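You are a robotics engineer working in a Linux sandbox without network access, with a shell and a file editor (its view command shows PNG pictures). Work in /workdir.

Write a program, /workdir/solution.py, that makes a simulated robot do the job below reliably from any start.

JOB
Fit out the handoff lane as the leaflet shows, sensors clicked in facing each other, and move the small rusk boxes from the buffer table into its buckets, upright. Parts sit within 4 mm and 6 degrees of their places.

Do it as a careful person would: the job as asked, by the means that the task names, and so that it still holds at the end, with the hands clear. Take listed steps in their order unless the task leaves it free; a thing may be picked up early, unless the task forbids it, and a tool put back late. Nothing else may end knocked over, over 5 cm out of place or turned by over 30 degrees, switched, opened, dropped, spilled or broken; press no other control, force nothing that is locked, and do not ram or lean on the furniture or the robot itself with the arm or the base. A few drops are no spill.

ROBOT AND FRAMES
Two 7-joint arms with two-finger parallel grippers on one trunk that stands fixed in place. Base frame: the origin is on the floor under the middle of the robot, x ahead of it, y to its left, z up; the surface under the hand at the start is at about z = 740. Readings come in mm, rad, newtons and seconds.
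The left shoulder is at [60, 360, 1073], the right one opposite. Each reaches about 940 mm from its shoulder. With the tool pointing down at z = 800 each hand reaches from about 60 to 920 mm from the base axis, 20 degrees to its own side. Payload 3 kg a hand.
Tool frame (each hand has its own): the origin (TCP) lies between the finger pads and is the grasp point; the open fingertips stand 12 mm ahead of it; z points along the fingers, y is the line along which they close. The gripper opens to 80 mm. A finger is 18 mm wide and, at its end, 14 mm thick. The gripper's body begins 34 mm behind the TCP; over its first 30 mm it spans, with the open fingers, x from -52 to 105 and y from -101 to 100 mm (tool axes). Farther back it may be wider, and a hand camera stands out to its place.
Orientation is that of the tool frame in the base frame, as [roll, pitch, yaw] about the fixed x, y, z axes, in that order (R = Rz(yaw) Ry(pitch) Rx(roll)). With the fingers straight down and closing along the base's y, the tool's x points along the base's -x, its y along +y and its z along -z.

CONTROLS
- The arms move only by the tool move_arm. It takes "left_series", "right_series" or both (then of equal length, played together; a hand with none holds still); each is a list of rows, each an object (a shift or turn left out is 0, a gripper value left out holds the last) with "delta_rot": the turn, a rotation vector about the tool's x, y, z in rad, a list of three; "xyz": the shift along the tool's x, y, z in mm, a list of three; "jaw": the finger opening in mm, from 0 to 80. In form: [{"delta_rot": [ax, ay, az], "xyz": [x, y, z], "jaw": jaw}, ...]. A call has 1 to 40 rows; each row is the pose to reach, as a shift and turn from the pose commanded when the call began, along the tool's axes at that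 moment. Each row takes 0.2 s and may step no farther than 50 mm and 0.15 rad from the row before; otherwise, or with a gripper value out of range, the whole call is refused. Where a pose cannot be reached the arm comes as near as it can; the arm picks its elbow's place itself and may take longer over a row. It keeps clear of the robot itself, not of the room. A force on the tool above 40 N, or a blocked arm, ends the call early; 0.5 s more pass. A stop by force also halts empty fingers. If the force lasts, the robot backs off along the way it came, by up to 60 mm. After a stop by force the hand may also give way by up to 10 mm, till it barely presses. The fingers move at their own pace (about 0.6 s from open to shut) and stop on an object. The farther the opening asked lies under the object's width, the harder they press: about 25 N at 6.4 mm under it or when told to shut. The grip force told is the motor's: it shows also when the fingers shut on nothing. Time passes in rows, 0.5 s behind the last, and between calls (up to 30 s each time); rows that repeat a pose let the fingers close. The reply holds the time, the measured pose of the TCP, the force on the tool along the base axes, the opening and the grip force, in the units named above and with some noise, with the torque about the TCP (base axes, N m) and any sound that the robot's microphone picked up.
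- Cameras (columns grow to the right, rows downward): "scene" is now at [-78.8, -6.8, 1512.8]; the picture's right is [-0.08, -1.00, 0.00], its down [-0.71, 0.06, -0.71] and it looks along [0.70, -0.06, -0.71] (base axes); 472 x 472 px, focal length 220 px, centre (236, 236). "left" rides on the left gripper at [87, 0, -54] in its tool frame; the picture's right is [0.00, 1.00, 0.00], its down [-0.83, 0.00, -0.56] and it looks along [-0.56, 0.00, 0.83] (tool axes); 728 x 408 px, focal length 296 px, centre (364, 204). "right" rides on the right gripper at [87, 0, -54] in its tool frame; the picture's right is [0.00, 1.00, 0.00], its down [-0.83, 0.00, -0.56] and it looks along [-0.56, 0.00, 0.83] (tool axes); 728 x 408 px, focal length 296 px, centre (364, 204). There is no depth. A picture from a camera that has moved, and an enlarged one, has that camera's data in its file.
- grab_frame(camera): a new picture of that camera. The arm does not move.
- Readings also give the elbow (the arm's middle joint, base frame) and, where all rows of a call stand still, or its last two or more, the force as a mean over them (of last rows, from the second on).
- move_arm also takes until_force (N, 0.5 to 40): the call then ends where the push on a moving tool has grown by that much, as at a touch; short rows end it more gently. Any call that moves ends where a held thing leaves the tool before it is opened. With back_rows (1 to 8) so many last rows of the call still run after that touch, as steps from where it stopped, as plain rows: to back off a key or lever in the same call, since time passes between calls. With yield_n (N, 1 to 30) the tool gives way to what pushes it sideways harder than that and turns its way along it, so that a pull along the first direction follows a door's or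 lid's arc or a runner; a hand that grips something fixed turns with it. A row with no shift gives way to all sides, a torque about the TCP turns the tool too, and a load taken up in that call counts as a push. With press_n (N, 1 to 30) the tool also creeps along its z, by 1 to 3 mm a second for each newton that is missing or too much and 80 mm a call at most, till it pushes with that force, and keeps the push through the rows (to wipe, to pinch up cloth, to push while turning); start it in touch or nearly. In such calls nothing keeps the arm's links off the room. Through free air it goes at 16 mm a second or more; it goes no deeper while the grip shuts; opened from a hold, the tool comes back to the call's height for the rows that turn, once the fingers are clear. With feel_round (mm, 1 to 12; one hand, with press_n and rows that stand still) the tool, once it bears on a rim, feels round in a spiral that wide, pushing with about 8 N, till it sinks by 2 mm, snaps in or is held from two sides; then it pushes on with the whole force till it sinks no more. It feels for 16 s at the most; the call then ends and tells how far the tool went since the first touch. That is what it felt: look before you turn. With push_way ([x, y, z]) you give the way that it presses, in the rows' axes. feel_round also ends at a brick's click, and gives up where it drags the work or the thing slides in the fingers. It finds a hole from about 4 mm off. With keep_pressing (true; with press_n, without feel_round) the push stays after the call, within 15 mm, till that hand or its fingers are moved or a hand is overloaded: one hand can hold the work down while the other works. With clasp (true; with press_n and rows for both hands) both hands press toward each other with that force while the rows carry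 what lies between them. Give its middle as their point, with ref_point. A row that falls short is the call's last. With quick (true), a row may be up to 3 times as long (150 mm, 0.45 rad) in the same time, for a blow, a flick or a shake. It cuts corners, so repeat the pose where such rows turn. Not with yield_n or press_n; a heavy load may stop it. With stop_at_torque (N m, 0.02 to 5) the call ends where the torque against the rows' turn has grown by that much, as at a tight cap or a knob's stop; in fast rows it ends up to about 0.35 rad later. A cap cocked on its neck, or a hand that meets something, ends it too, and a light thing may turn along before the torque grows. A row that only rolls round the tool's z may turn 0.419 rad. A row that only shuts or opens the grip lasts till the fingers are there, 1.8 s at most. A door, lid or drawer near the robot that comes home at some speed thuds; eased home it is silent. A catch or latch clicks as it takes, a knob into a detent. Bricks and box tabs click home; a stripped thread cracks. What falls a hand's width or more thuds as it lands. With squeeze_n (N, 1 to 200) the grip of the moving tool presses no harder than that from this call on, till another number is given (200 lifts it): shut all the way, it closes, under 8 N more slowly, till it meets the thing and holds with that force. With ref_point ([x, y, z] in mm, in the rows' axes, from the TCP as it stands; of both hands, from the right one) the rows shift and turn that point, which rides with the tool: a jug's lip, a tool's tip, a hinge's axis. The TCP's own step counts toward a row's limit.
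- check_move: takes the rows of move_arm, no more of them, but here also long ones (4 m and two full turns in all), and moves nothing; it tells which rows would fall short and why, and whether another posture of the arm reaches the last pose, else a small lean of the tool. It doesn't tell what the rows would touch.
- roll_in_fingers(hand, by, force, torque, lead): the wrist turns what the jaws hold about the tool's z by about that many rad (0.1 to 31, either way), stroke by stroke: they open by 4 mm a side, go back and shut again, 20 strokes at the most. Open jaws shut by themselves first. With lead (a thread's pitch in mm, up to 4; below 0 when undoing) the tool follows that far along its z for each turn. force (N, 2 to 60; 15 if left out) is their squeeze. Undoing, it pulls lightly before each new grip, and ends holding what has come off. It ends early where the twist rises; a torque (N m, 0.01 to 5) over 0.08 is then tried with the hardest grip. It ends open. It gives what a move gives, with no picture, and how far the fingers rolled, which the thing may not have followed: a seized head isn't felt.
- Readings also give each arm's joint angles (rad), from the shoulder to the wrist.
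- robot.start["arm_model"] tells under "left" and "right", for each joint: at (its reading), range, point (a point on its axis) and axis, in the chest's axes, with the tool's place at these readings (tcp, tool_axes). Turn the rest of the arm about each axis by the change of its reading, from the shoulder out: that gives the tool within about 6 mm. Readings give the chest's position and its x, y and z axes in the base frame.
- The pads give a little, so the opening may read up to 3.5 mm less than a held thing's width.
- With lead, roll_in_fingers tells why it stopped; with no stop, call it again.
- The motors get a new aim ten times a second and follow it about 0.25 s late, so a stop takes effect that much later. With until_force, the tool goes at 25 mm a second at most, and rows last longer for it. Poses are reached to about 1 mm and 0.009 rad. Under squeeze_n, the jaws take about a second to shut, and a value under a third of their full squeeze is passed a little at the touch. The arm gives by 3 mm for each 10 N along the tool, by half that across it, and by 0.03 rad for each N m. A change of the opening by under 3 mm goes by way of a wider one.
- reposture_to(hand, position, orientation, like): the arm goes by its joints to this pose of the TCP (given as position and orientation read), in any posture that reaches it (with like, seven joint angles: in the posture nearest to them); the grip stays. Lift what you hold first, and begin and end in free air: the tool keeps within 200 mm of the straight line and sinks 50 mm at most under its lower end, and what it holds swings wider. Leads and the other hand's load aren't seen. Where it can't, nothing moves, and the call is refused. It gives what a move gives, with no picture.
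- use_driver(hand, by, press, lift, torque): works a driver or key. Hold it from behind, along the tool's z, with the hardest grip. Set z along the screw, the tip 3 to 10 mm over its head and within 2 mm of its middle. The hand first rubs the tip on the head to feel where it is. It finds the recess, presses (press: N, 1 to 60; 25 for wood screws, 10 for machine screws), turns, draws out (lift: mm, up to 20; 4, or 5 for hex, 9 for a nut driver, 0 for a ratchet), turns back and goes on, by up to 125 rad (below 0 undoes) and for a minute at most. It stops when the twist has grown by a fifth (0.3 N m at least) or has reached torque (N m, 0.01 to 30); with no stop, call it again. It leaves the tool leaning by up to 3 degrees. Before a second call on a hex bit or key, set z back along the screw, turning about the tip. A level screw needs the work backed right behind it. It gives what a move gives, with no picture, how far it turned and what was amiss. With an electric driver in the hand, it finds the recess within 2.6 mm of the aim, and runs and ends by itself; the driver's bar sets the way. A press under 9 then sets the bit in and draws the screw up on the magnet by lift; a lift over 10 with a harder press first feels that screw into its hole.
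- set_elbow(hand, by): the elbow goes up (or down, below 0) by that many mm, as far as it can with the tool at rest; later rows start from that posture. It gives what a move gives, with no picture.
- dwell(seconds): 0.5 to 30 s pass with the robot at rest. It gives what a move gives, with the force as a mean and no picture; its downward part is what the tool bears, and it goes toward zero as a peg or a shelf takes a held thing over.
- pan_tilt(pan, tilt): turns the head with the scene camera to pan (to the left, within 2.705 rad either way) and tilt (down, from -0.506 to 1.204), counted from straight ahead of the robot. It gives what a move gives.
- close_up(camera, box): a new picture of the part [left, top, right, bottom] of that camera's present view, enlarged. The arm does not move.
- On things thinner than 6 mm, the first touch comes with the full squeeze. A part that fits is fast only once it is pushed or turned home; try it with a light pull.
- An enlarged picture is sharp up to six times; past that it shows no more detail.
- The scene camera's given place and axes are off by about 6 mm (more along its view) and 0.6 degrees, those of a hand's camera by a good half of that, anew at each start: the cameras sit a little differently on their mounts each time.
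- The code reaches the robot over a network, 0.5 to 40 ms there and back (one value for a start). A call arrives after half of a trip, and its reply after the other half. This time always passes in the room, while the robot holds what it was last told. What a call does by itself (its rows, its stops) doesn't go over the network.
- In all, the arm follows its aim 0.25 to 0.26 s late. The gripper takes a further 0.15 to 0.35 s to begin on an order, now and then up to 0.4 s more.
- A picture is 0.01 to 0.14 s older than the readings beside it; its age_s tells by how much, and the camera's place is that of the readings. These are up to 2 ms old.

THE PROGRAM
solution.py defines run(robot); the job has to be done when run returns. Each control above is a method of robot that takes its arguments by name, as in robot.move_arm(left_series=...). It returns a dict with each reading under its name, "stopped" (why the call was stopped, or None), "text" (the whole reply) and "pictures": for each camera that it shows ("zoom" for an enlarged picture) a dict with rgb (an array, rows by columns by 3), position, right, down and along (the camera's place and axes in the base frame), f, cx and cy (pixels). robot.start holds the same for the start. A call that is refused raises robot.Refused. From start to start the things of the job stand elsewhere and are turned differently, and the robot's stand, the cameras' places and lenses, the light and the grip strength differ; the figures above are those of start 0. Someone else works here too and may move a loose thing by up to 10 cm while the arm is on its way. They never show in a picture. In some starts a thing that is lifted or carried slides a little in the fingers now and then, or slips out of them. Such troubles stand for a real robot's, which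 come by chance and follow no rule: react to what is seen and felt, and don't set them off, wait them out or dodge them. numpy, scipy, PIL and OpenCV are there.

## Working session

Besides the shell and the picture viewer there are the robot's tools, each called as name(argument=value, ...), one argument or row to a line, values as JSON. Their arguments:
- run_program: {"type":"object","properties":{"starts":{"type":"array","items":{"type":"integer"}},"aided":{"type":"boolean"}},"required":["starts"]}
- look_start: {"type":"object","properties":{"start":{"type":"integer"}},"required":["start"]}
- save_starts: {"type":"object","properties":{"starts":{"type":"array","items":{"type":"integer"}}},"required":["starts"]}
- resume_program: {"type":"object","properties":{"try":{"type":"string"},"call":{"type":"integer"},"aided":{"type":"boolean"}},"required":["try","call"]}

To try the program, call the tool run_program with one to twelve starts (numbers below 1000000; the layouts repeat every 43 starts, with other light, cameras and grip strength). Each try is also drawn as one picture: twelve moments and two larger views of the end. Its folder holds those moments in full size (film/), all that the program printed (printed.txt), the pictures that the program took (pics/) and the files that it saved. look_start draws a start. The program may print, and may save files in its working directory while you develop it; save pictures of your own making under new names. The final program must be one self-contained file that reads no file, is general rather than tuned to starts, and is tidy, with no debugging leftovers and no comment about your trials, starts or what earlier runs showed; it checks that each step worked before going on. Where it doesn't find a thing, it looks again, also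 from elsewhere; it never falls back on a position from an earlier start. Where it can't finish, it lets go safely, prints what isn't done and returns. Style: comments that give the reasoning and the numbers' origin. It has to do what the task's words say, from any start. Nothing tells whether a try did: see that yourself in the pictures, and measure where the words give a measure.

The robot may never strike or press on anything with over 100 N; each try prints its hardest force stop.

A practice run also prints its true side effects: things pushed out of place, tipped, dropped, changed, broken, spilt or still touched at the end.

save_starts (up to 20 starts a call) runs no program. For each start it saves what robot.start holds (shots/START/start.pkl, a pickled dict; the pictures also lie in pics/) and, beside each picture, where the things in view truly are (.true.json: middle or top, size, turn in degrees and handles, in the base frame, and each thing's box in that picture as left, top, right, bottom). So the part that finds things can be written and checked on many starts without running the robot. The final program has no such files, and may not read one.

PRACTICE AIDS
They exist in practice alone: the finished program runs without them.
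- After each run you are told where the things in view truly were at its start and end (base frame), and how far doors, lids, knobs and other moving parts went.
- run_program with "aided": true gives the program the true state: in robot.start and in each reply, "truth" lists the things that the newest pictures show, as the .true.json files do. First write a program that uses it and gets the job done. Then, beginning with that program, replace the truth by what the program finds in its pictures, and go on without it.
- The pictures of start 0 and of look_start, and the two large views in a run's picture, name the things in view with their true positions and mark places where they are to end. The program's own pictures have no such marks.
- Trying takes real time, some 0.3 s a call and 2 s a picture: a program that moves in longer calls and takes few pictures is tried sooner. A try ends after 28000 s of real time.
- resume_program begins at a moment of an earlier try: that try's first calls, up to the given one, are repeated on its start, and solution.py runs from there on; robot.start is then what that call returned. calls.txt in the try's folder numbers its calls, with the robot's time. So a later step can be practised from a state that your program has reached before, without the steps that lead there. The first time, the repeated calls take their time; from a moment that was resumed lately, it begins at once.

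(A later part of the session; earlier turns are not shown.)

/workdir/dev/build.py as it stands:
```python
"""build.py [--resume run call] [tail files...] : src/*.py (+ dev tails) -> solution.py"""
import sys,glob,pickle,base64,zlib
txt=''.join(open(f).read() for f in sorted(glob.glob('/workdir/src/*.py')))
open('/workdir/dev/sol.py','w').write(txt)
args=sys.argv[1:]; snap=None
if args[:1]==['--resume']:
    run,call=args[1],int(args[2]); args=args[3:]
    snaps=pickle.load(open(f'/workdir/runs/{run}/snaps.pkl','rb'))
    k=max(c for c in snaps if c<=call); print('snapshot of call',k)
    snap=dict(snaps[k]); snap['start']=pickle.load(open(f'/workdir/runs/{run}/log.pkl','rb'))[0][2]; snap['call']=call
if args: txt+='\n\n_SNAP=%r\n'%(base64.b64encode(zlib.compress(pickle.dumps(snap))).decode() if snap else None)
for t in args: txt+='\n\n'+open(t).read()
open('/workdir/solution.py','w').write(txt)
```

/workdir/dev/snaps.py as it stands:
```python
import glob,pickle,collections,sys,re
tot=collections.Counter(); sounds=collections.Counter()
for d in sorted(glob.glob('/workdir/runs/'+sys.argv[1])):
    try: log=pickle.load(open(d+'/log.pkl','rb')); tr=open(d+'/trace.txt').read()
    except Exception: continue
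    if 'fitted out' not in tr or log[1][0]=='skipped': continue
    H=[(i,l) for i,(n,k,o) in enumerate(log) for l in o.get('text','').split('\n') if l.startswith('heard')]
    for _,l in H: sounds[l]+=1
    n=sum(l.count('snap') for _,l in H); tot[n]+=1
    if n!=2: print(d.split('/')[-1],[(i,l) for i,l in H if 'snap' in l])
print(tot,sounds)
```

run_program(
  starts=[700,701,702,703,705,709,712,715],
)

```text
start 700: the program ran to its end; ended at 966 s after 549 calls; force stops 0; side effects: none; picture: runs/051_start700/film.png
truly, at the start (base frame, mm): lane bucket middle [550.0, -332.0, 756.0], turned 92.0 degrees; lane bucket middle [665.0, -379.0, 756.0], turned 74.0 degrees; lane bucket middle [768.0, -320.0, 756.0], turned -89.0 degrees; lane bucket middle [868.0, -312.0, 756.0], turned -89.0 degrees; guide rail middle [553.0, -210.0, 750.0], turned -99.0 degrees; guide rail middle [627.0, -521.0, 750.0], turned -73.0 degrees; small rusk box middle [838.0, 275.0, 817.0], turned -122.0 degrees; small rusk box middle [578.0, 325.0, 817.0], turned -94.0 degrees; small rusk box middle [652.0, 330.0, 817.0], turned -92.0 degrees; small rusk box middle [663.0, 178.0, 817.0], turned -86.0 degrees; small rusk box middle [837.0, 361.0, 817.0], turned -167.0 degrees; small rusk box middle [777.0, 167.0, 817.0], turned -89.0 degrees; small rusk box middle [663.0, 259.0, 817.0], turned -12.0 degrees; small rusk box middle [760.0, 253.0, 817.0], turned -82.0 degrees; small rusk box middle [589.0, 261.0, 817.0], turned -92.0 degrees; small rusk box middle [735.0, 335.0, 817.0], turned 74.0 degrees
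truly, at the end (base frame, mm): lane bucket middle [598.0, -50.0, 796.0], turned 90.0 degrees; lane bucket middle [832.0, -49.0, 796.0], turned -90.0 degrees; lane bucket middle [754.0, -49.0, 796.0], turned -90.0 degrees; lane bucket middle [676.0, -50.0, 796.0], turned -90.0 degrees; guide rail middle [715.0, 38.0, 824.0], turned -90.0 degrees; guide rail middle [715.0, -136.0, 824.0], turned -90.0 degrees; small rusk box middle [677.0, -51.0, 828.0], turned 90.0 degrees; small rusk box middle [599.0, -51.0, 828.0], turned -90.0 degrees; small rusk box middle [677.0, -9.0, 828.0], turned -90.0 degrees; small rusk box middle [832.0, -90.0, 828.0], turned -90.0 degrees; small rusk box middle [754.0, -91.0, 828.0], turned -90.0 degrees; small rusk box middle [755.0, -8.0, 828.0], turned -90.0 degrees; small rusk box middle [677.0, -91.0, 828.0], turned 90.0 degrees; small rusk box middle [754.0, -50.0, 828.0], turned -90.0 degrees; small rusk box middle [599.0, -9.0, 828.0], turned -90.0 degrees; small rusk box middle [832.0, -8.0, 828.0], turned 90.0 degrees
The lane is fitted out and filled.
cpu 69 wall 1316

start 701: the program ran to its end; ended at 1062 s after 609 calls; force stops 0; side effects: none; picture: runs/051_start701/film.png
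truly, at the start (base frame, mm): lane bucket middle [408.0, -249.0, 756.0], turned 24.0 degrees; lane bucket middle [592.0, -279.0, 756.0], turned -77.0 degrees; lane bucket middle [726.0, -267.0, 756.0], turned -102.0 degrees; lane bucket middle [751.0, -139.0, 756.0], turned 172.0 degrees; guide rail middle [655.0, -379.0, 750.0], turned -89.0 degrees; guide rail middle [557.0, -449.0, 750.0], turned 82.0 degrees; small rusk box middle [801.0, 294.0, 817.0], turned -83.0 degrees; small rusk box middle [529.0, 391.0, 817.0], turned -95.0 degrees; small rusk box middle [628.0, 363.0, 817.0], turned 40.0 degrees; small rusk box middle [642.0, 219.0, 817.0], turned -95.0 degrees; small rusk box middle [773.0, 377.0, 817.0], turned 84.0 degrees; small rusk box middle [716.0, 230.0, 817.0], turned -108.0 degrees; small rusk box middle [640.0, 286.0, 817.0], turned -69.0 degrees; small rusk box middle [723.0, 304.0, 817.0], turned -100.0 degrees; small rusk box middle [555.0, 331.0, 817.0], turned -84.0 degrees; small rusk box middle [701.0, 365.0, 817.0], turned -88.0 degrees
truly, at the end (base frame, mm): lane bucket middle [782.0, 0.0, 796.0], turned 90.0 degrees; lane bucket middle [626.0, 0.0, 796.0], turned 90.0 degrees; lane bucket middle [704.0, 0.0, 796.0], turned -90.0 degrees; lane bucket middle [548.0, 1.0, 796.0], turned 90.0 degrees; guide rail middle [665.0, 87.0, 824.0], turned -90.0 degrees; guide rail middle [665.0, -87.0, 824.0], turned 90.0 degrees; small rusk box middle [548.0, 42.0, 828.0], turned -90.0 degrees; small rusk box middle [704.0, 1.0, 828.0], turned 90.0 degrees; small rusk box middle [782.0, 41.0, 828.0], turned 90.0 degrees; small rusk box middle [783.0, -41.0, 828.0], turned 90.0 degrees; small rusk box middle [704.0, -40.0, 828.0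], turned -90.0 degrees; small rusk box middle [626.0, -41.0, 828.0], turned -90.0 degrees; small rusk box middle [704.0, 41.0, 828.0], turned -90.0 degrees; small rusk box middle [549.0, 2.0, 828.0], turned 90.0 degrees; small rusk box middle [626.0, -1.0, 828.0], turned -90.0 degrees; small rusk box middle [548.0, -41.0, 828.0], turned 90.0 degrees
The lane is fitted out and filled.
cpu 81 wall 1452

start 702: the program ran to its end; ended at 850 s after 498 calls; force stops 0; side effects: none; picture: runs/051_start702/film.png
truly, at the start (base frame, mm): lane bucket middle [495.0, -191.0, 756.0], turned -104.0 degrees; lane bucket middle [607.0, -329.0, 756.0], turned -108.0 degrees; lane bucket middle [778.0, -273.0, 756.0], turned -93.0 degrees; lane bucket middle [886.0, -284.0, 756.0], turned -85.0 degrees; guide rail middle [689.0, -438.0, 750.0], turned -88.0 degrees; guide rail middle [694.0, -589.0, 750.0], turned 37.0 degrees; small rusk box middle [841.0, 288.0, 817.0], turned 179.0 degrees; small rusk box middle [595.0, 322.0, 817.0], turned -94.0 degrees; small rusk box middle [680.0, 344.0, 817.0], turned -98.0 degrees; small rusk box middle [673.0, 193.0, 817.0], turned -123.0 degrees; small rusk box middle [823.0, 361.0, 817.0], turned -167.0 degrees; small rusk box middle [757.0, 190.0, 817.0], turned -58.0 degrees; small rusk box middle [678.0, 266.0, 817.0], turned 70.0 degrees; small rusk box middle [759.0, 276.0, 817.0], turned -111.0 degrees; small rusk box middle [587.0, 262.0, 817.0], turned -92.0 degrees; small rusk box middle [756.0, 342.0, 817.0], turned -87.0 degrees
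truly, at the end (base frame, mm): lane bucket middle [676.0, -50.0, 796.0], turned -90.0 degrees; lane bucket middle [832.0, -49.0, 796.0], turned 90.0 degrees; lane bucket middle [754.0, -49.0, 796.0], turned -90.0 degrees; lane bucket middle [598.0, -49.0, 796.0], turned 90.0 degrees; guide rail middle [715.0, -136.0, 824.0], turned -90.0 degrees; guide rail middle [715.0, 37.0, 824.0], turned -90.0 degrees; small rusk box middle [755.0, -90.0, 828.0], turned -89.0 degrees; small rusk box middle [598.0, -50.0, 828.0], turned -90.0 degrees; small rusk box middle [598.0, -90.0, 828.0], turned -90.0 degrees; small rusk box middle [832.0, -91.0, 828.0], turned 90.0 degrees; small rusk box middle [676.0, -50.0, 828.0], turned 90.0 degrees; small rusk box middle [754.0, -8.0, 828.0], turned -90.0 degrees; small rusk box middle [675.0, -91.0, 828.0], turned 90.0 degrees; small rusk box middle [754.0, -48.0, 828.0], turned -90.0 degrees; small rusk box middle [598.0, -8.0, 828.0], turned -90.0 degrees; small rusk box middle [676.0, -9.0, 828.0], turned -90.0 degrees
The lane is fitted out and filled.
cpu 43 wall 1114

start 703: the program ran to its end; ended at 1154 s after 619 calls; force stops 0; side effects: none; picture: runs/051_start703/film.png
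truly, at the start (base frame, mm): lane bucket middle [429.0, -124.0, 756.0], turned -172.0 degrees; lane bucket middle [518.0, -240.0, 756.0], turned -148.0 degrees; lane bucket middle [655.0, -223.0, 756.0], turned -108.0 degrees; lane bucket middle [763.0, -214.0, 756.0], turned -77.0 degrees; guide rail middle [549.0, -330.0, 750.0], turned 93.0 degrees; guide rail middle [605.0, -468.0, 750.0], turned 86.0 degrees; small rusk box middle [784.0, 380.0, 817.0], turned 163.0 degrees; small rusk box middle [528.0, 438.0, 817.0], turned -93.0 degrees; small rusk box middle [603.0, 473.0, 817.0], turned -121.0 degrees; small rusk box middle [632.0, 274.0, 817.0], turned -102.0 degrees; small rusk box middle [788.0, 444.0, 817.0], turned -93.0 degrees; small rusk box middle [711.0, 299.0, 817.0], turned -85.0 degrees; small rusk box middle [617.0, 379.0, 817.0], turned -82.0 degrees; small rusk box middle [707.0, 371.0, 817.0], turned 171.0 degrees; small rusk box middle [543.0, 340.0, 817.0], turned -82.0 degrees; small rusk box middle [697.0, 449.0, 817.0], turned -165.0 degrees
truly, at the end (base frame, mm): lane bucket middle [626.0, 51.0, 796.0], turned 90.0 degrees; lane bucket middle [548.0, 50.0, 796.0], turned -90.0 degrees; lane bucket middle [782.0, 50.0, 796.0], turned 90.0 degrees; lane bucket middle [704.0, 50.0, 796.0], turned -90.0 degrees; guide rail middle [665.0, -36.0, 824.0], turned 90.0 degrees; guide rail middle [664.0, 137.0, 824.0], turned -90.0 degrees; small rusk box middle [783.0, 50.0, 828.0], turned -90.0 degrees; small rusk box middle [704.0, 50.0, 828.0], turned 90.0 degrees; small rusk box middle [547.0, 9.0, 828.0], turned -90.0 degrees; small rusk box middle [783.0, 92.0, 828.0], turned 90.0 degrees; small rusk box middle [703.0,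 9.0, 828.0], turned -90.0 degrees; small rusk box middle [626.0, 10.0, 828.0], turned -90.0 degrees; small rusk box middle [548.0, 49.0, 828.0], turned -90.0 degrees; small rusk box middle [703.0, 92.0, 828.0], turned 90.0 degrees; small rusk box middle [548.0, 91.0, 828.0], turned -90.0 degrees; small rusk box middle [783.0, 9.0, 828.0], turned -90.0 degrees
The lane is fitted out and filled.
cpu 93 wall 1520

start 705: the program ran to its end; ended at 1143 s after 635 calls; force stops 0; side effects: none; picture: runs/051_start705/film.png
truly, at the start (base frame, mm): lane bucket middle [541.0, -238.0, 756.0], turned 90.0 degrees; lane bucket middle [668.0, -298.0, 756.0], turned 80.0 degrees; lane bucket middle [767.0, -282.0, 756.0], turned -97.0 degrees; lane bucket middle [856.0, -286.0, 756.0], turned -91.0 degrees; guide rail middle [591.0, -419.0, 750.0], turned -81.0 degrees; guide rail middle [627.0, -573.0, 750.0], turned 111.0 degrees; small rusk box middle [831.0, 245.0, 817.0], turned -81.0 degrees; small rusk box middle [592.0, 344.0, 817.0], turned -92.0 degrees; small rusk box middle [684.0, 349.0, 817.0], turned -102.0 degrees; small rusk box middle [676.0, 182.0, 817.0], turned -59.0 degrees; small rusk box middle [847.0, 326.0, 817.0], turned 65.0 degrees; small rusk box middle [754.0, 177.0, 817.0], turned -75.0 degrees; small rusk box middle [683.0, 257.0, 817.0], turned 179.0 degrees; small rusk box middle [750.0, 253.0, 817.0], turned -94.0 degrees; small rusk box middle [604.0, 267.0, 817.0], turned 137.0 degrees; small rusk box middle [759.0, 320.0, 817.0], turned 78.0 degrees
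truly, at the end (base frame, mm): lane bucket middle [754.0, -49.0, 796.0], turned 90.0 degrees; lane bucket middle [832.0, -49.0, 796.0], turned -90.0 degrees; lane bucket middle [598.0, -49.0, 796.0], turned 90.0 degrees; lane bucket middle [676.0, -49.0, 796.0], turned -90.0 degrees; guide rail middle [715.0, -136.0, 824.0], turned -90.0 degrees; guide rail middle [715.0, 37.0, 824.0], turned 90.0 degrees; small rusk box middle [677.0, -50.0, 828.0], turned -90.0 degrees; small rusk box middle [755.0, -8.0, 828.0], turned 90.0 degrees; small rusk box middle [675.0, -8.0, 828.0], turned -90.0 degrees; small rusk box middle [831.0, -91.0, 828.0], turned -90.0 degrees; small rusk box middle [598.0, -8.0, 828.0], turned -90.0 degrees; small rusk box middle [754.0, -49.0, 828.0], turned -90.0 degrees; small rusk box middle [676.0, -91.0, 828.0], turned 90.0 degrees; small rusk box middle [598.0, -50.0, 828.0], turned -90.0 degrees; small rusk box middle [832.0, -50.0, 828.0], turned 90.0 degrees; small rusk box middle [598.0, -90.0, 828.0], turned 90.0 degrees
The lane is fitted out and filled.
cpu 87 wall 1581

start 709: the program ran to its end; ended at 819 s after 491 calls; force stops 0; side effects: none; picture: runs/051_start709/film.png
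truly, at the start (base frame, mm): lane bucket middle [520.0, -279.0, 756.0], turned -143.0 degrees; lane bucket middle [649.0, -186.0, 756.0], turned 87.0 degrees; lane bucket middle [410.0, -53.0, 756.0], turned -75.0 degrees; lane bucket middle [798.0, -270.0, 756.0], turned -127.0 degrees; guide rail middle [649.0, -387.0, 750.0], turned -86.0 degrees; guide rail middle [704.0, -458.0, 750.0], turned -101.0 degrees; small rusk box middle [784.0, 328.0, 817.0], turned -89.0 degrees; small rusk box middle [527.0, 387.0, 817.0], turned -95.0 degrees; small rusk box middle [635.0, 374.0, 817.0], turned 89.0 degrees; small rusk box middle [638.0, 241.0, 817.0], turned -97.0 degrees; small rusk box middle [816.0, 396.0, 817.0], turned -174.0 degrees; small rusk box middle [720.0, 245.0, 817.0], turned 68.0 degrees; small rusk box middle [625.0, 312.0, 817.0], turned -102.0 degrees; small rusk box middle [705.0, 325.0, 817.0], turned -88.0 degrees; small rusk box middle [545.0, 299.0, 817.0], turned -72.0 degrees; small rusk box middle [729.0, 389.0, 817.0], turned -84.0 degrees
truly, at the end (base frame, mm): lane bucket middle [627.0, 1.0, 796.0], turned -90.0 degrees; lane bucket middle [548.0, 0.0, 796.0], turned -90.0 degrees; lane bucket middle [782.0, 0.0, 796.0], turned 90.0 degrees; lane bucket middle [704.0, 1.0, 796.0], turned -90.0 degrees; guide rail middle [665.0, -87.0, 824.0], turned -90.0 degrees; guide rail middle [665.0, 87.0, 824.0], turned -90.0 degrees; small rusk box middle [627.0, 1.0, 828.0], turned -90.0 degrees; small rusk box middle [705.0, 0.0, 828.0], turned 90.0 degrees; small rusk box middle [547.0, -41.0, 828.0], turned 90.0 degrees; small rusk box middle [782.0, 41.0, 828.0], turned 90.0 degrees; small rusk box middle [704.0, -40.0,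 828.0], turned -90.0 degrees; small rusk box middle [704.0, 42.0, 828.0], turned 90.0 degrees; small rusk box middle [547.0, 1.0, 828.0], turned 90.0 degrees; small rusk box middle [627.0, -40.0, 828.0], turned -90.0 degrees; small rusk box middle [547.0, 41.0, 828.0], turned -90.0 degrees; small rusk box middle [626.0, 42.0, 828.0], turned -90.0 degrees
The lane is fitted out and filled.
cpu 44 wall 1122

start 712: the program ran to its end; ended at 970 s after 550 calls; force stops 0; side effects: none; picture: runs/051_start712/film.png
truly, at the start (base frame, mm): lane bucket middle [386.0, -167.0, 756.0], turned -16.0 degrees; lane bucket middle [542.0, -177.0, 756.0], turned 32.0 degrees; lane bucket middle [685.0, -167.0, 756.0], turned -63.0 degrees; lane bucket middle [817.0, -223.0, 756.0], turned -88.0 degrees; guide rail middle [540.0, -350.0, 750.0], turned -91.0 degrees; guide rail middle [506.0, -503.0, 750.0], turned 101.0 degrees; small rusk box middle [778.0, 354.0, 817.0], turned -86.0 degrees; small rusk box middle [548.0, 446.0, 817.0], turned -82.0 degrees; small rusk box middle [630.0, 463.0, 817.0], turned 84.0 degrees; small rusk box middle [618.0, 271.0, 817.0], turned -84.0 degrees; small rusk box middle [778.0, 449.0, 817.0], turned -79.0 degrees; small rusk box middle [690.0, 280.0, 817.0], turned 171.0 degrees; small rusk box middle [628.0, 374.0, 817.0], turned -168.0 degrees; small rusk box middle [704.0, 359.0, 817.0], turned -91.0 degrees; small rusk box middle [556.0, 354.0, 817.0], turned 127.0 degrees; small rusk box middle [702.0, 429.0, 817.0], turned -83.0 degrees
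truly, at the end (base frame, mm): lane bucket middle [626.0, 51.0, 796.0], turned -90.0 degrees; lane bucket middle [782.0, 50.0, 796.0], turned -90.0 degrees; lane bucket middle [548.0, 50.0, 796.0], turned -90.0 degrees; lane bucket middle [704.0, 50.0, 796.0], turned -90.0 degrees; guide rail middle [664.0, 138.0, 824.0], turned 90.0 degrees; guide rail middle [665.0, -37.0, 824.0], turned 90.0 degrees; small rusk box middle [705.0, 9.0, 828.0], turned -90.0 degrees; small rusk box middle [625.0, 10.0, 828.0], turned -90.0 degrees; small rusk box middle [626.0, 92.0, 828.0], turned 90.0 degrees; small rusk box middle [783.0, 9.0, 828.0], turned 90.0 degrees; small rusk box middle [783.0, 49.0, 828.0], turned -90.0 degrees; small rusk box middle [703.0, 92.0, 828.0], turned -90.0 degrees; small rusk box middle [705.0, 49.0, 828.0], turned 90.0 degrees; small rusk box middle [548.0, 50.0, 828.0], turned -90.0 degrees; small rusk box middle [547.0, 91.0, 828.0], turned 90.0 degrees; small rusk box middle [548.0, 9.0, 828.0], turned -90.0 degrees
The lane is fitted out and filled.
cpu 64 wall 1276

start 715: the program ran to its end; ended at 924 s after 537 calls; force stops 0; side effects: none; picture: runs/051_start715/film.png
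truly, at the start (base frame, mm): lane bucket middle [520.0, -340.0, 756.0], turned -46.0 degrees; lane bucket middle [382.0, -127.0, 756.0], turned 56.0 degrees; lane bucket middle [593.0, -454.0, 756.0], turned -3.0 degrees; lane bucket middle [698.0, -303.0, 756.0], turned 107.0 degrees; guide rail middle [658.0, -635.0, 750.0], turned 122.0 degrees; guide rail middle [626.0, -522.0, 750.0], turned -93.0 degrees; small rusk box middle [793.0, 207.0, 817.0], turned -83.0 degrees; small rusk box middle [559.0, 283.0, 817.0], turned -118.0 degrees; small rusk box middle [632.0, 288.0, 817.0], turned 85.0 degrees; small rusk box middle [624.0, 141.0, 817.0], turned -76.0 degrees; small rusk box middle [819.0, 286.0, 817.0], turned -156.0 degrees; small rusk box middle [719.0, 149.0, 817.0], turned 107.0 degrees; small rusk box middle [630.0, 209.0, 817.0], turned -96.0 degrees; small rusk box middle [708.0, 230.0, 817.0], turned -87.0 degrees; small rusk box middle [552.0, 204.0, 817.0], turned 16.0 degrees; small rusk box middle [741.0, 300.0, 817.0], turned -133.0 degrees
truly, at the end (base frame, mm): lane bucket middle [626.0, -100.0, 796.0], turned 90.0 degrees; lane bucket middle [782.0, -100.0, 796.0], turned -90.0 degrees; lane bucket middle [704.0, -100.0, 796.0], turned 90.0 degrees; lane bucket middle [548.0, -100.0, 796.0], turned 90.0 degrees; guide rail middle [665.0, -13.0, 824.0], turned 90.0 degrees; guide rail middle [665.0, -187.0, 824.0], turned -90.0 degrees; small rusk box middle [625.0, -100.0, 828.0], turned -90.0 degrees; small rusk box middle [548.0, -101.0, 828.0], turned 90.0 degrees; small rusk box middle [547.0, -141.0, 828.0], turned 90.0 degrees; small rusk box middle [783.0, -140.0, 828.0], turned -90.0 degrees; small rusk box middle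 [704.0, -141.0, 828.0], turned -90.0 degrees; small rusk box middle [704.0, -59.0, 828.0], turned 90.0 degrees; small rusk box middle [704.0, -101.0, 828.0], turned -90.0 degrees; small rusk box middle [626.0, -142.0, 828.0], turned -90.0 degrees; small rusk box middle [547.0, -59.0, 828.0], turned -90.0 degrees; small rusk box middle [625.0, -59.0, 828.0], turned -90.0 degrees
The lane is fitted out and filled.
cpu 60 wall 1210
```

```bash
cd /workdir && python dev/snaps.py '051_*' | cut -c1-400; grep -c Setback runs/051_*/trace.txt; grep -h Setback runs/051_*/trace.txt | sort | uniq -c; grep -h -E "press_n': (20|30)" runs/051_*/trace.txt | cut -c1-160; cp -r src src_v26; python dev/build.py && python -m pyflakes solution.py 2>&1 | head; wc -l solution.py; grep -n -E 'open\(|pickle|truth|_SNAP|print\(' solution.py; grep -n -i -E '#.*(start [0-9]|trial|earlier run|tried on|batch)' solution.py; head -40 solution.py
```

```text
Counter({2: 8}) Counter({'heard: snap': 16, 'heard: thud': 4})
runs/051_start700/trace.txt:1
runs/051_start701/trace.txt:4
runs/051_start702/trace.txt:1
runs/051_start703/trace.txt:7
runs/051_start705/trace.txt:5
runs/051_start709/trace.txt:1
runs/051_start712/trace.txt:0
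runs/051_start715/trace.txt:4
      3 Setback: a part is not where it was
      2 Setback: the blue box has slipped out
      3 Setback: the bucket has slipped out
      1 Setback: the fingers did not close on the bucket
      1 Setback: the fingers did not close on the rail
      1 Setback: the left arm fell short (stopped in row 1 (left hand): the held thing left the tool; the commanded pose is now the measured one)
      2 Setback: the rail has slipped out
      1 Setback: the red box does not go in
      1 Setback: the red box has slipped out
      2 Setback: the reflector has slipped out
      1 Setback: the right arm fell short (stopped in row 1 (right hand): the held thing left the tool; the commanded pose is now the measured one)
      1 Setback: the right arm fell short (stopped in row 3 (right hand): the held thing left the tool; the commanded pose is now the measured one)
      4 Setback: the yellow box has slipped out
python3.13: No module named pyflakes
2025 solution.py
1919:        print("No spare spot reached:", trouble)
2015:            print("Setback:", trouble)
2023:            print("The %s hand is not parked: %s" % (arm.side, trouble))
2025:    print("Not done: " + ", ".join(undone) if undone else "The lane is fitted out and filled.")
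"""Fits out the handoff lane as its leaflet shows and fills the buckets with rusk boxes.

The program finds the lane, calibrates both hand cameras on it, reads the leaflet and
maps the loose parts. Then it fills the places one by one in the leaflet's order: it plans
a grip that is free at both ends, looks at the part just before taking it, measures it
in the fingers, sets it down under a force guard and checks it in a picture.

Lengths are in mm and angles in rad. Poses are 4 x 4 matrices (or stacks of them) in the
lane frame: its origin is on the floor under the middle of the belt's studs, x points to
the machine, y to the left and z up.
"""
import itertools
from collections import Counter, namedtuple

import cv2
import numpy as np
from numpy.linalg import inv, norm
from scipy.spatial.transform import Rotation

# --------------------------------------------------------------------------- geometry

X, Y, Z = np.eye(3)
CORNERS = np.array(list(itertools.product((-1.0, 1.0), repeat=3)))
COMPASS = np.array([(np.cos(turn), np.sin(turn), 0) for turn in np.arange(12) * np.pi / 6])


def pose(position=(0, 0, 0), turn=(0, 0, 0)):
    """The pose with this position and rotation vector; either may be a stack."""
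    position, turn = np.broadcast_arrays(np.array(position, float), np.array(turn, float))
    poses = np.zeros(position.shape[:-1] + (4, 4))
    matrices = Rotation.from_rotvec(turn.reshape(-1, 3).copy()).as_matrix()
    poses[..., :3, :3] = matrices.reshape(position.shape + (3,))
    poses[..., :3, 3] = position
    poses[..., 3, 3] = 1
    return poses


def raised(frame, by):
    return pose(np.multiply.outer(by, Z)) @ frame
```

run_program(
  starts=[33,34,35,36,37,38,39,40,41,42],
)

```text
start 33: the program ran to its end; ended at 832 s after 496 calls; force stops 0; side effects: none; picture: runs/052_start33/film.png
truly, at the start (base frame, mm): lane bucket middle [594.0, -240.0, 756.0], turned -69.0 degrees; lane bucket middle [393.0, -151.0, 756.0], turned 178.0 degrees; lane bucket middle [704.0, -252.0, 756.0], turned -81.0 degrees; lane bucket middle [803.0, -267.0, 756.0], turned -77.0 degrees; guide rail middle [611.0, -366.0, 750.0], turned -82.0 degrees; guide rail middle [590.0, -444.0, 750.0], turned -91.0 degrees; small rusk box middle [792.0, 300.0, 817.0], turned -65.0 degrees; small rusk box middle [558.0, 402.0, 817.0], turned -93.0 degrees; small rusk box middle [628.0, 368.0, 817.0], turned -90.0 degrees; small rusk box middle [619.0, 248.0, 817.0], turned -89.0 degrees; small rusk box middle [778.0, 392.0, 817.0], turned 35.0 degrees; small rusk box middle [704.0, 249.0, 817.0], turned -76.0 degrees; small rusk box middle [625.0, 311.0, 817.0], turned -90.0 degrees; small rusk box middle [692.0, 334.0, 817.0], turned -91.0 degrees; small rusk box middle [554.0, 332.0, 817.0], turned 103.0 degrees; small rusk box middle [705.0, 406.0, 817.0], turned 175.0 degrees
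truly, at the end (base frame, mm): lane bucket middle [548.0, 1.0, 796.0], turned 90.0 degrees; lane bucket middle [626.0, 1.0, 796.0], turned 90.0 degrees; lane bucket middle [782.0, 0.0, 796.0], turned 90.0 degrees; lane bucket middle [704.0, 0.0, 796.0], turned -90.0 degrees; guide rail middle [665.0, 87.0, 824.0], turned -90.0 degrees; guide rail middle [665.0, -87.0, 824.0], turned -90.0 degrees; small rusk box middle [782.0, 0.0, 828.0], turned -90.0 degrees; small rusk box middle [704.0, -1.0, 828.0], turned 90.0 degrees; small rusk box middle [626.0, 42.0, 828.0], turned -90.0 degrees; small rusk box middle [547.0, -40.0, 828.0], turned -90.0 degrees; small rusk box middle [705.0, -41.0, 828.0], turned 90.0 degrees; small rusk box middle [704.0, 42.0, 828.0], turned -90.0 degrees; small rusk box middle [547.0, 1.0, 828.0], turned -90.0 degrees; small rusk box middle [625.0, -40.0, 828.0], turned -90.0 degrees; small rusk box middle [626.0, 1.0, 828.0], turned 90.0 degrees; small rusk box middle [783.0, -41.0, 828.0], turned -90.0 degrees
The lane is fitted out and filled.

start 34: the program ran to its end; ended at 967 s after 552 calls; force stops 0; side effects: none; picture: runs/052_start34/film.png
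truly, at the start (base frame, mm): lane bucket middle [460.0, -175.0, 756.0], turned -91.0 degrees; lane bucket middle [606.0, -200.0, 756.0], turned 139.0 degrees; lane bucket middle [730.0, -283.0, 756.0], turned -95.0 degrees; lane bucket middle [811.0, -239.0, 756.0], turned -92.0 degrees; guide rail middle [646.0, -379.0, 750.0], turned -89.0 degrees; guide rail middle [631.0, -422.0, 750.0], turned -92.0 degrees; small rusk box middle [784.0, 310.0, 817.0], turned -91.0 degrees; small rusk box middle [525.0, 392.0, 817.0], turned -55.0 degrees; small rusk box middle [624.0, 394.0, 817.0], turned -89.0 degrees; small rusk box middle [632.0, 245.0, 817.0], turned -113.0 degrees; small rusk box middle [784.0, 388.0, 817.0], turned -19.0 degrees; small rusk box middle [722.0, 243.0, 817.0], turned -89.0 degrees; small rusk box middle [632.0, 317.0, 817.0], turned -178.0 degrees; small rusk box middle [705.0, 326.0, 817.0], turned -106.0 degrees; small rusk box middle [562.0, 284.0, 817.0], turned -89.0 degrees; small rusk box middle [710.0, 399.0, 817.0], turned -79.0 degrees
truly, at the end (base frame, mm): lane bucket middle [782.0, 1.0, 796.0], turned 90.0 degrees; lane bucket middle [704.0, 0.0, 796.0], turned 90.0 degrees; lane bucket middle [626.0, 1.0, 796.0], turned -90.0 degrees; lane bucket middle [548.0, 1.0, 796.0], turned -90.0 degrees; guide rail middle [665.0, 87.0, 824.0], turned 90.0 degrees; guide rail middle [665.0, -87.0, 824.0], turned 90.0 degrees; small rusk box middle [627.0, 1.0, 828.0], turned -90.0 degrees; small rusk box middle [625.0, -40.0, 828.0], turned -90.0 degrees; small rusk box middle [548.0, -41.0, 828.0], turned -90.0 degrees; small rusk box middle [625.0, 42.0, 828.0], turned -90.0 degrees; small rusk box middle [703.0, -41.0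, 828.0], turned -90.0 degrees; small rusk box middle [705.0, 1.0, 828.0], turned -90.0 degrees; small rusk box middle [549.0, 0.0, 828.0], turned 90.0 degrees; small rusk box middle [704.0, 42.0, 828.0], turned -90.0 degrees; small rusk box middle [547.0, 42.0, 828.0], turned -90.0 degrees; small rusk box middle [783.0, -40.0, 828.0], turned 90.0 degrees
Setback: the bucket has slipped out
Setback: the bucket has slipped out
Setback: the right arm fell short (stopped in row 1 (right hand): the held thing left the tool; the commanded pose is now the measured one)
Setback: a part is not where it was
The lane is fitted out and filled.

start 35: the program ran to its end; ended at 845 s after 493 calls; force stops 0; side effects: none; picture: runs/052_start35/film.png
truly, at the start (base frame, mm): lane bucket middle [427.0, -263.0, 756.0], turned -125.0 degrees; lane bucket middle [618.0, -268.0, 756.0], turned 120.0 degrees; lane bucket middle [768.0, -291.0, 756.0], turned -101.0 degrees; lane bucket middle [861.0, -277.0, 756.0], turned -88.0 degrees; guide rail middle [624.0, -427.0, 750.0], turned 107.0 degrees; guide rail middle [703.0, -510.0, 750.0], turned -90.0 degrees; small rusk box middle [835.0, 296.0, 817.0], turned -72.0 degrees; small rusk box middle [602.0, 347.0, 817.0], turned -87.0 degrees; small rusk box middle [667.0, 371.0, 817.0], turned 9.0 degrees; small rusk box middle [691.0, 180.0, 817.0], turned -8.0 degrees; small rusk box middle [834.0, 369.0, 817.0], turned 59.0 degrees; small rusk box middle [757.0, 176.0, 817.0], turned -89.0 degrees; small rusk box middle [676.0, 261.0, 817.0], turned 99.0 degrees; small rusk box middle [750.0, 252.0, 817.0], turned -29.0 degrees; small rusk box middle [607.0, 252.0, 817.0], turned -85.0 degrees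; small rusk box middle [745.0, 351.0, 817.0], turned -90.0 degrees
truly, at the end (base frame, mm): lane bucket middle [833.0, -49.0, 796.0], turned 90.0 degrees; lane bucket middle [676.0, -49.0, 796.0], turned -90.0 degrees; lane bucket middle [754.0, -49.0, 796.0], turned -90.0 degrees; lane bucket middle [598.0, -49.0, 796.0], turned -90.0 degrees; guide rail middle [715.0, -136.0, 824.0], turned 90.0 degrees; guide rail middle [715.0, 38.0, 824.0], turned -90.0 degrees; small rusk box middle [756.0, -90.0, 828.0], turned -90.0 degrees; small rusk box middle [754.0, -8.0, 828.0], turned 90.0 degrees; small rusk box middle [833.0, -90.0, 828.0], turned 90.0 degrees; small rusk box middle [600.0, -90.0, 828.0], turned 90.0 degrees; small rusk box middle [833.0, -48.0, 828.0], turned 90.0 degrees; small rusk box middle [676.0, -90.0, 828.0], turned -90.0 degrees; small rusk box middle [599.0, -49.0, 828.0], turned 90.0 degrees; small rusk box middle [754.0, -50.0, 828.0], turned -90.0 degrees; small rusk box middle [598.0, -8.0, 828.0], turned -90.0 degrees; small rusk box middle [833.0, -8.0, 828.0], turned 90.0 degrees
The lane is fitted out and filled.

start 36: the program ran to its end; ended at 900 s after 520 calls; force stops 1, the hardest at 40 N; side effects: none; picture: runs/052_start36/film.png
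truly, at the start (base frame, mm): lane bucket middle [467.0, -221.0, 756.0], turned -22.0 degrees; lane bucket middle [645.0, -244.0, 756.0], turned -91.0 degrees; lane bucket middle [733.0, -246.0, 756.0], turned -98.0 degrees; lane bucket middle [815.0, -316.0, 756.0], turned -92.0 degrees; guide rail middle [628.0, -423.0, 750.0], turned -84.0 degrees; guide rail middle [603.0, -510.0, 750.0], turned -76.0 degrees; small rusk box middle [782.0, 247.0, 817.0], turned -14.0 degrees; small rusk box middle [545.0, 364.0, 817.0], turned 32.0 degrees; small rusk box middle [647.0, 337.0, 817.0], turned -96.0 degrees; small rusk box middle [626.0, 179.0, 817.0], turned -89.0 degrees; small rusk box middle [802.0, 326.0, 817.0], turned 21.0 degrees; small rusk box middle [695.0, 188.0, 817.0], turned -100.0 degrees; small rusk box middle [610.0, 267.0, 817.0], turned -164.0 degrees; small rusk box middle [709.0, 263.0, 817.0], turned -101.0 degrees; small rusk box middle [537.0, 258.0, 817.0], turned 127.0 degrees; small rusk box middle [733.0, 345.0, 817.0], turned -180.0 degrees
truly, at the end (base frame, mm): lane bucket middle [704.0, -49.0, 796.0], turned -90.0 degrees; lane bucket middle [782.0, -49.0, 796.0], turned 90.0 degrees; lane bucket middle [626.0, -50.0, 796.0], turned -90.0 degrees; lane bucket middle [548.0, -49.0, 796.0], turned -90.0 degrees; guide rail middle [665.0, 37.0, 824.0], turned -90.0 degrees; guide rail middle [666.0, -136.0, 824.0], turned -90.0 degrees; small rusk box middle [626.0, -51.0, 828.0], turned -90.0 degrees; small rusk box middle [705.0, -50.0, 828.0], turned -90.0 degrees; small rusk box middle [782.0, -8.0, 828.0], turned 90.0 degrees; small rusk box middle [547.0, -90.0, 828.0], turned -89.0 degrees; small rusk box middle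 [703.0, -90.0, 828.0], turned 90.0 degrees; small rusk box middle [548.0, -49.0, 828.0], turned -90.0 degrees; small rusk box middle [703.0, -8.0, 828.0], turned -90.0 degrees; small rusk box middle [626.0, -91.0, 828.0], turned -90.0 degrees; small rusk box middle [549.0, -8.0, 828.0], turned -90.0 degrees; small rusk box middle [783.0, -90.0, 828.0], turned -90.0 degrees
Setback: the yellow box has slipped out
Setback: the blue box has slipped out
Setback: no free way for the right hand
The lane is fitted out and filled.

start 37: the program ran to its end; ended at 924 s after 536 calls; force stops 0; side effects: none; picture: runs/052_start37/film.png
truly, at the start (base frame, mm): lane bucket middle [471.0, -202.0, 756.0], turned 86.0 degrees; lane bucket middle [614.0, -254.0, 756.0], turned -69.0 degrees; lane bucket middle [718.0, -211.0, 756.0], turned -86.0 degrees; lane bucket middle [817.0, -237.0, 756.0], turned -86.0 degrees; guide rail middle [562.0, -365.0, 750.0], turned -84.0 degrees; guide rail middle [635.0, -430.0, 750.0], turned -97.0 degrees; small rusk box middle [797.0, 331.0, 817.0], turned -81.0 degrees; small rusk box middle [545.0, 383.0, 817.0], turned -96.0 degrees; small rusk box middle [628.0, 379.0, 817.0], turned -88.0 degrees; small rusk box middle [608.0, 217.0, 817.0], turned -92.0 degrees; small rusk box middle [776.0, 395.0, 817.0], turned 92.0 degrees; small rusk box middle [719.0, 240.0, 817.0], turned -177.0 degrees; small rusk box middle [611.0, 305.0, 817.0], turned 25.0 degrees; small rusk box middle [728.0, 326.0, 817.0], turned -4.0 degrees; small rusk box middle [538.0, 290.0, 817.0], turned -102.0 degrees; small rusk box middle [701.0, 395.0, 817.0], turned -85.0 degrees
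truly, at the end (base frame, mm): lane bucket middle [782.0, 1.0, 796.0], turned -90.0 degrees; lane bucket middle [548.0, 1.0, 796.0], turned 90.0 degrees; lane bucket middle [626.0, 1.0, 796.0], turned -90.0 degrees; lane bucket middle [704.0, 0.0, 796.0], turned -90.0 degrees; guide rail middle [666.0, -86.0, 824.0], turned -90.0 degrees; guide rail middle [665.0, 88.0, 824.0], turned -90.0 degrees; small rusk box middle [548.0, 42.0, 828.0], turned -90.0 degrees; small rusk box middle [704.0, -1.0, 828.0], turned 90.0 degrees; small rusk box middle [626.0, 42.0, 828.0], turned -90.0 degrees; small rusk box middle [782.0, 42.0, 828.0], turned 90.0 degrees; small rusk box middle [626.0, 0.0, 828.0], turned 90.0 degrees; small rusk box middle [705.0, 41.0, 828.0], turned -90.0 degrees; small rusk box middle [626.0, -41.0, 828.0], turned 90.0 degrees; small rusk box middle [548.0, 0.0, 828.0], turned -90.0 degrees; small rusk box middle [705.0, -41.0, 828.0], turned 90.0 degrees; small rusk box middle [549.0, -40.0, 828.0], turned -90.0 degrees
Setback: the bucket has slipped out
Setback: the red box has slipped out
Setback: the red box has slipped out
The lane is fitted out and filled.

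start 38: the program ran to its end; ended at 860 s after 491 calls; force stops 0; side effects: none; picture: runs/052_start38/film.png
truly, at the start (base frame, mm): lane bucket middle [516.0, -201.0, 756.0], turned -61.0 degrees; lane bucket middle [643.0, -325.0, 756.0], turned -88.0 degrees; lane bucket middle [745.0, -307.0, 756.0], turned -76.0 degrees; lane bucket middle [853.0, -326.0, 756.0], turned -76.0 degrees; guide rail middle [695.0, -426.0, 750.0], turned -91.0 degrees; guide rail middle [709.0, -523.0, 750.0], turned -100.0 degrees; small rusk box middle [845.0, 264.0, 817.0], turned -100.0 degrees; small rusk box middle [587.0, 341.0, 817.0], turned -94.0 degrees; small rusk box middle [684.0, 320.0, 817.0], turned -102.0 degrees; small rusk box middle [672.0, 174.0, 817.0], turned -99.0 degrees; small rusk box middle [848.0, 340.0, 817.0], turned -88.0 degrees; small rusk box middle [769.0, 201.0, 817.0], turned -87.0 degrees; small rusk box middle [674.0, 259.0, 817.0], turned -93.0 degrees; small rusk box middle [754.0, 265.0, 817.0], turned -93.0 degrees; small rusk box middle [584.0, 275.0, 817.0], turned -97.0 degrees; small rusk box middle [768.0, 346.0, 817.0], turned -39.0 degrees
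truly, at the end (base frame, mm): lane bucket middle [598.0, -49.0, 796.0], turned -90.0 degrees; lane bucket middle [832.0, -49.0, 796.0], turned 90.0 degrees; lane bucket middle [754.0, -49.0, 796.0], turned 90.0 degrees; lane bucket middle [676.0, -50.0, 796.0], turned -90.0 degrees; guide rail middle [715.0, -136.0, 824.0], turned -90.0 degrees; guide rail middle [714.0, 37.0, 824.0], turned -90.0 degrees; small rusk box middle [753.0, -90.0, 828.0], turned -90.0 degrees; small rusk box middle [755.0, -8.0, 828.0], turned -90.0 degrees; small rusk box middle [598.0, -90.0, 828.0], turned 90.0 degrees; small rusk box middle [831.0, -90.0, 828.0], turned -90.0 degrees; small rusk box middle [677.0, -49.0, 828.0], turned -90.0 degrees; small rusk box middle [676.0, -90.0, 828.0], turned -90.0 degrees; small rusk box middle [598.0, -50.0, 828.0], turned -90.0 degrees; small rusk box middle [753.0, -49.0, 828.0], turned -90.0 degrees; small rusk box middle [598.0, -8.0, 828.0], turned -90.0 degrees; small rusk box middle [832.0, -8.0, 828.0], turned 90.0 degrees
The lane is fitted out and filled.

start 39: the program ran to its end; ended at 946 s after 559 calls; force stops 0; side effects: none; picture: runs/052_start39/film.png
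truly, at the start (base frame, mm): lane bucket middle [444.0, -143.0, 756.0], turned -171.0 degrees; lane bucket middle [607.0, -304.0, 756.0], turned -123.0 degrees; lane bucket middle [738.0, -241.0, 756.0], turned 109.0 degrees; lane bucket middle [849.0, -256.0, 756.0], turned -84.0 degrees; guide rail middle [652.0, -423.0, 750.0], turned -82.0 degrees; guide rail middle [612.0, -478.0, 750.0], turned -88.0 degrees; small rusk box middle [859.0, 237.0, 817.0], turned 137.0 degrees; small rusk box middle [589.0, 328.0, 817.0], turned -92.0 degrees; small rusk box middle [673.0, 322.0, 817.0], turned -92.0 degrees; small rusk box middle [666.0, 193.0, 817.0], turned -92.0 degrees; small rusk box middle [836.0, 338.0, 817.0], turned -86.0 degrees; small rusk box middle [737.0, 146.0, 817.0], turned 13.0 degrees; small rusk box middle [661.0, 262.0, 817.0], turned -87.0 degrees; small rusk box middle [744.0, 284.0, 817.0], turned 155.0 degrees; small rusk box middle [593.0, 248.0, 817.0], turned -92.0 degrees; small rusk box middle [759.0, 369.0, 817.0], turned -5.0 degrees
truly, at the end (base frame, mm): lane bucket middle [676.0, -49.0, 796.0], turned 90.0 degrees; lane bucket middle [833.0, -49.0, 796.0], turned 90.0 degrees; lane bucket middle [598.0, -50.0, 796.0], turned -90.0 degrees; lane bucket middle [754.0, -49.0, 796.0], turned -90.0 degrees; guide rail middle [715.0, 37.0, 824.0], turned 90.0 degrees; guide rail middle [715.0, -136.0, 824.0], turned -90.0 degrees; small rusk box middle [597.0, -8.0, 828.0], turned -90.0 degrees; small rusk box middle [677.0, -90.0, 828.0], turned 90.0 degrees; small rusk box middle [598.0, -91.0, 828.0], turned -90.0 degrees; small rusk box middle [833.0, -91.0, 828.0], turned -90.0 degrees; small rusk box middle [675.0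, -49.0, 828.0], turned -90.0 degrees; small rusk box middle [754.0, -8.0, 828.0], turned 90.0 degrees; small rusk box middle [598.0, -50.0, 828.0], turned -90.0 degrees; small rusk box middle [754.0, -49.0, 828.0], turned 90.0 degrees; small rusk box middle [833.0, -51.0, 828.0], turned -90.0 degrees; small rusk box middle [675.0, -8.0, 828.0], turned -90.0 degrees
Setback: the red box does not go in
The lane is fitted out and filled.

start 40: the program ran to its end; ended at 899 s after 534 calls; force stops 0; side effects: none; picture: runs/052_start40/film.png
truly, at the start (base frame, mm): lane bucket middle [440.0, -172.0, 756.0], turned -166.0 degrees; lane bucket middle [654.0, -295.0, 756.0], turned -100.0 degrees; lane bucket middle [785.0, -319.0, 756.0], turned -90.0 degrees; lane bucket middle [870.0, -298.0, 756.0], turned -99.0 degrees; guide rail middle [602.0, -427.0, 750.0], turned -87.0 degrees; guide rail middle [637.0, -505.0, 750.0], turned 89.0 degrees; small rusk box middle [847.0, 250.0, 817.0], turned 154.0 degrees; small rusk box middle [606.0, 335.0, 817.0], turned -82.0 degrees; small rusk box middle [674.0, 344.0, 817.0], turned -89.0 degrees; small rusk box middle [675.0, 184.0, 817.0], turned 101.0 degrees; small rusk box middle [842.0, 350.0, 817.0], turned -89.0 degrees; small rusk box middle [753.0, 152.0, 817.0], turned 92.0 degrees; small rusk box middle [682.0, 263.0, 817.0], turned -36.0 degrees; small rusk box middle [767.0, 215.0, 817.0], turned -118.0 degrees; small rusk box middle [581.0, 255.0, 817.0], turned -95.0 degrees; small rusk box middle [756.0, 285.0, 817.0], turned 180.0 degrees
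truly, at the end (base frame, mm): lane bucket middle [676.0, -50.0, 796.0], turned 90.0 degrees; lane bucket middle [832.0, -49.0, 796.0], turned 90.0 degrees; lane bucket middle [754.0, -49.0, 796.0], turned -90.0 degrees; lane bucket middle [598.0, -50.0, 796.0], turned -90.0 degrees; guide rail middle [715.0, -137.0, 824.0], turned -90.0 degrees; guide rail middle [715.0, 37.0, 824.0], turned 90.0 degrees; small rusk box middle [598.0, -9.0, 828.0], turned -90.0 degrees; small rusk box middle [599.0, -50.0, 828.0], turned -90.0 degrees; small rusk box middle [676.0, -9.0, 828.0], turned -90.0 degrees; small rusk box middle [832.0, -90.0, 828.0], turned 90.0 degrees; small rusk box middle [677.0, -51.0, 828.0], turned -90.0 degrees; small rusk box middle [755.0, -50.0, 828.0], turned 90.0 degrees; small rusk box middle [753.0, -8.0, 828.0], turned 90.0 degrees; small rusk box middle [675.0, -91.0, 828.0], turned -90.0 degrees; small rusk box middle [832.0, -49.0, 828.0], turned -90.0 degrees; small rusk box middle [832.0, -8.0, 828.0], turned -90.0 degrees
Setback: the red box has slipped out
The lane is fitted out and filled.

start 41: the program ran to its end; ended at 815 s after 482 calls; force stops 0; side effects: none; picture: runs/052_start41/film.png
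truly, at the start (base frame, mm): lane bucket middle [447.0, -207.0, 756.0], turned -104.0 degrees; lane bucket middle [607.0, -258.0, 756.0], turned -83.0 degrees; lane bucket middle [713.0, -235.0, 756.0], turned -96.0 degrees; lane bucket middle [816.0, -243.0, 756.0], turned -109.0 degrees; guide rail middle [645.0, -365.0, 750.0], turned -94.0 degrees; guide rail middle [573.0, -495.0, 750.0], turned 96.0 degrees; small rusk box middle [780.0, 313.0, 817.0], turned -102.0 degrees; small rusk box middle [558.0, 394.0, 817.0], turned -83.0 degrees; small rusk box middle [630.0, 383.0, 817.0], turned 116.0 degrees; small rusk box middle [607.0, 215.0, 817.0], turned 12.0 degrees; small rusk box middle [769.0, 395.0, 817.0], turned 163.0 degrees; small rusk box middle [703.0, 234.0, 817.0], turned -71.0 degrees; small rusk box middle [627.0, 290.0, 817.0], turned 43.0 degrees; small rusk box middle [703.0, 323.0, 817.0], turned -92.0 degrees; small rusk box middle [542.0, 307.0, 817.0], turned -72.0 degrees; small rusk box middle [703.0, 398.0, 817.0], turned -82.0 degrees
truly, at the end (base frame, mm): lane bucket middle [782.0, 1.0, 796.0], turned 90.0 degrees; lane bucket middle [548.0, 0.0, 796.0], turned 90.0 degrees; lane bucket middle [704.0, 1.0, 796.0], turned -90.0 degrees; lane bucket middle [626.0, 0.0, 796.0], turned -90.0 degrees; guide rail middle [665.0, 88.0, 824.0], turned -90.0 degrees; guide rail middle [665.0, -87.0, 824.0], turned 90.0 degrees; small rusk box middle [549.0, 41.0, 828.0], turned -90.0 degrees; small rusk box middle [626.0, -41.0, 828.0], turned -90.0 degrees; small rusk box middle [783.0, -40.0, 828.0], turned -90.0 degrees; small rusk box middle [781.0, 42.0, 828.0], turned -90.0 degrees; small rusk box middle [626.0, -1.0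, 828.0], turned 90.0 degrees; small rusk box middle [704.0, 42.0, 828.0], turned -90.0 degrees; small rusk box middle [704.0, 0.0, 828.0], turned -89.0 degrees; small rusk box middle [548.0, 1.0, 828.0], turned -90.0 degrees; small rusk box middle [705.0, -40.0, 828.0], turned 90.0 degrees; small rusk box middle [625.0, 42.0, 828.0], turned -90.0 degrees
Setback: a part is not where it was
The lane is fitted out and filled.

start 42: the program ran to its end; ended at 894 s after 511 calls; force stops 0; side effects: none; picture: runs/052_start42/film.png
truly, at the start (base frame, mm): lane bucket middle [436.0, -196.0, 756.0], turned 67.0 degrees; lane bucket middle [616.0, -334.0, 756.0], turned 87.0 degrees; lane bucket middle [723.0, -324.0, 756.0], turned -75.0 degrees; lane bucket middle [821.0, -326.0, 756.0], turned -89.0 degrees; guide rail middle [645.0, -426.0, 750.0], turned -91.0 degrees; guide rail middle [628.0, -474.0, 750.0], turned -95.0 degrees; small rusk box middle [802.0, 250.0, 817.0], turned -86.0 degrees; small rusk box middle [542.0, 344.0, 817.0], turned -92.0 degrees; small rusk box middle [610.0, 347.0, 817.0], turned -82.0 degrees; small rusk box middle [630.0, 172.0, 817.0], turned -102.0 degrees; small rusk box middle [765.0, 326.0, 817.0], turned -87.0 degrees; small rusk box middle [722.0, 179.0, 817.0], turned -1.0 degrees; small rusk box middle [645.0, 267.0, 817.0], turned 15.0 degrees; small rusk box middle [720.0, 259.0, 817.0], turned -170.0 degrees; small rusk box middle [572.0, 280.0, 817.0], turned -69.0 degrees; small rusk box middle [694.0, 370.0, 817.0], turned 106.0 degrees
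truly, at the end (base frame, mm): lane bucket middle [782.0, -50.0, 796.0], turned -90.0 degrees; lane bucket middle [548.0, -49.0, 796.0], turned -90.0 degrees; lane bucket middle [704.0, -50.0, 796.0], turned 90.0 degrees; lane bucket middle [626.0, -49.0, 796.0], turned -90.0 degrees; guide rail middle [665.0, 37.0, 824.0], turned -90.0 degrees; guide rail middle [665.0, -137.0, 824.0], turned -90.0 degrees; small rusk box middle [625.0, -49.0, 828.0], turned -90.0 degrees; small rusk box middle [703.0, -9.0, 828.0], turned -90.0 degrees; small rusk box middle [626.0, -8.0, 828.0], turned -90.0 degrees; small rusk box middle [782.0, -91.0, 828.0], turned -90.0 degrees; small rusk box middle [704.0, -91.0, 828.0], turned -90.0 degrees; small rusk box middle [549.0, -49.0, 828.0], turned -90.0 degrees; small rusk box middle [703.0, -49.0, 828.0], turned -90.0 degrees; small rusk box middle [625.0, -90.0, 828.0], turned -90.0 degrees; small rusk box middle [548.0, -8.0, 828.0], turned -90.0 degrees; small rusk box middle [783.0, -9.0, 828.0], turned -90.0 degrees
Setback: the bucket has slipped out
Setback: the left arm fell short (stopped in row 1 (left hand): the held thing left the tool; the commanded pose is now the measured one)
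The lane is fitted out and filled.
```

```bash
cd /workdir && cp solution.py solution_052.py && cat dev/fin.py && python dev/fin.py 052 33 34 35 36 37 38 39 40 41 42; ls runs/052_start36 runs/052_start36/pics | head -30; grep -v -E '^[0-9]+ [0-9.]+ s [a-z_]+$' runs/052_start36/calls.txt | head; cat runs/052_start36/printed.txt
```

```text
"""fin.py batch starts... : the first picture of each run's last inspection"""
import sys,glob,cv2,numpy as np
ims=[]
for s in sys.argv[2:]:
    fs=sorted(glob.glob(f'/workdir/runs/{sys.argv[1]}_start{s}/pics/*.png'),key=lambda f:int(f.split('/')[-1].split('_')[0]))
    im=cv2.resize(cv2.imread(fs[-4])[::-1,::-1],(728,408))[:,124:604].copy(); cv2.putText(im,s,(5,24),0,0.9,(0,255,255),2); ims.append(im)
c=4; ims+=[np.zeros_like(ims[0])]*(-len(ims)%c)
cv2.imwrite('/tmp/m1.png',np.vstack([np.hstack(ims[i:i+c]) for i in range(0,len(ims),c)]))
runs/052_start36:
calls.txt
film
film.png
pics
printed.txt
solution.py

runs/052_start36/pics:
000_left.json
000_left.png
000_right.json
000_right.png
000_scene.json
000_scene.png
005_scene.json
005_scene.png
007_left.json
007_left.png
008_left.json
008_left.png
011_left.json
011_left.png
012_zoom.json
012_zoom.png
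013_zoom.json
013_zoom.png
015_left.json
015_left.png
016_zoom.json
Setback: the yellow box has slipped out
Setback: the blue box has slipped out
Setback: no free way for the right hand
The lane is fitted out and filled.
```

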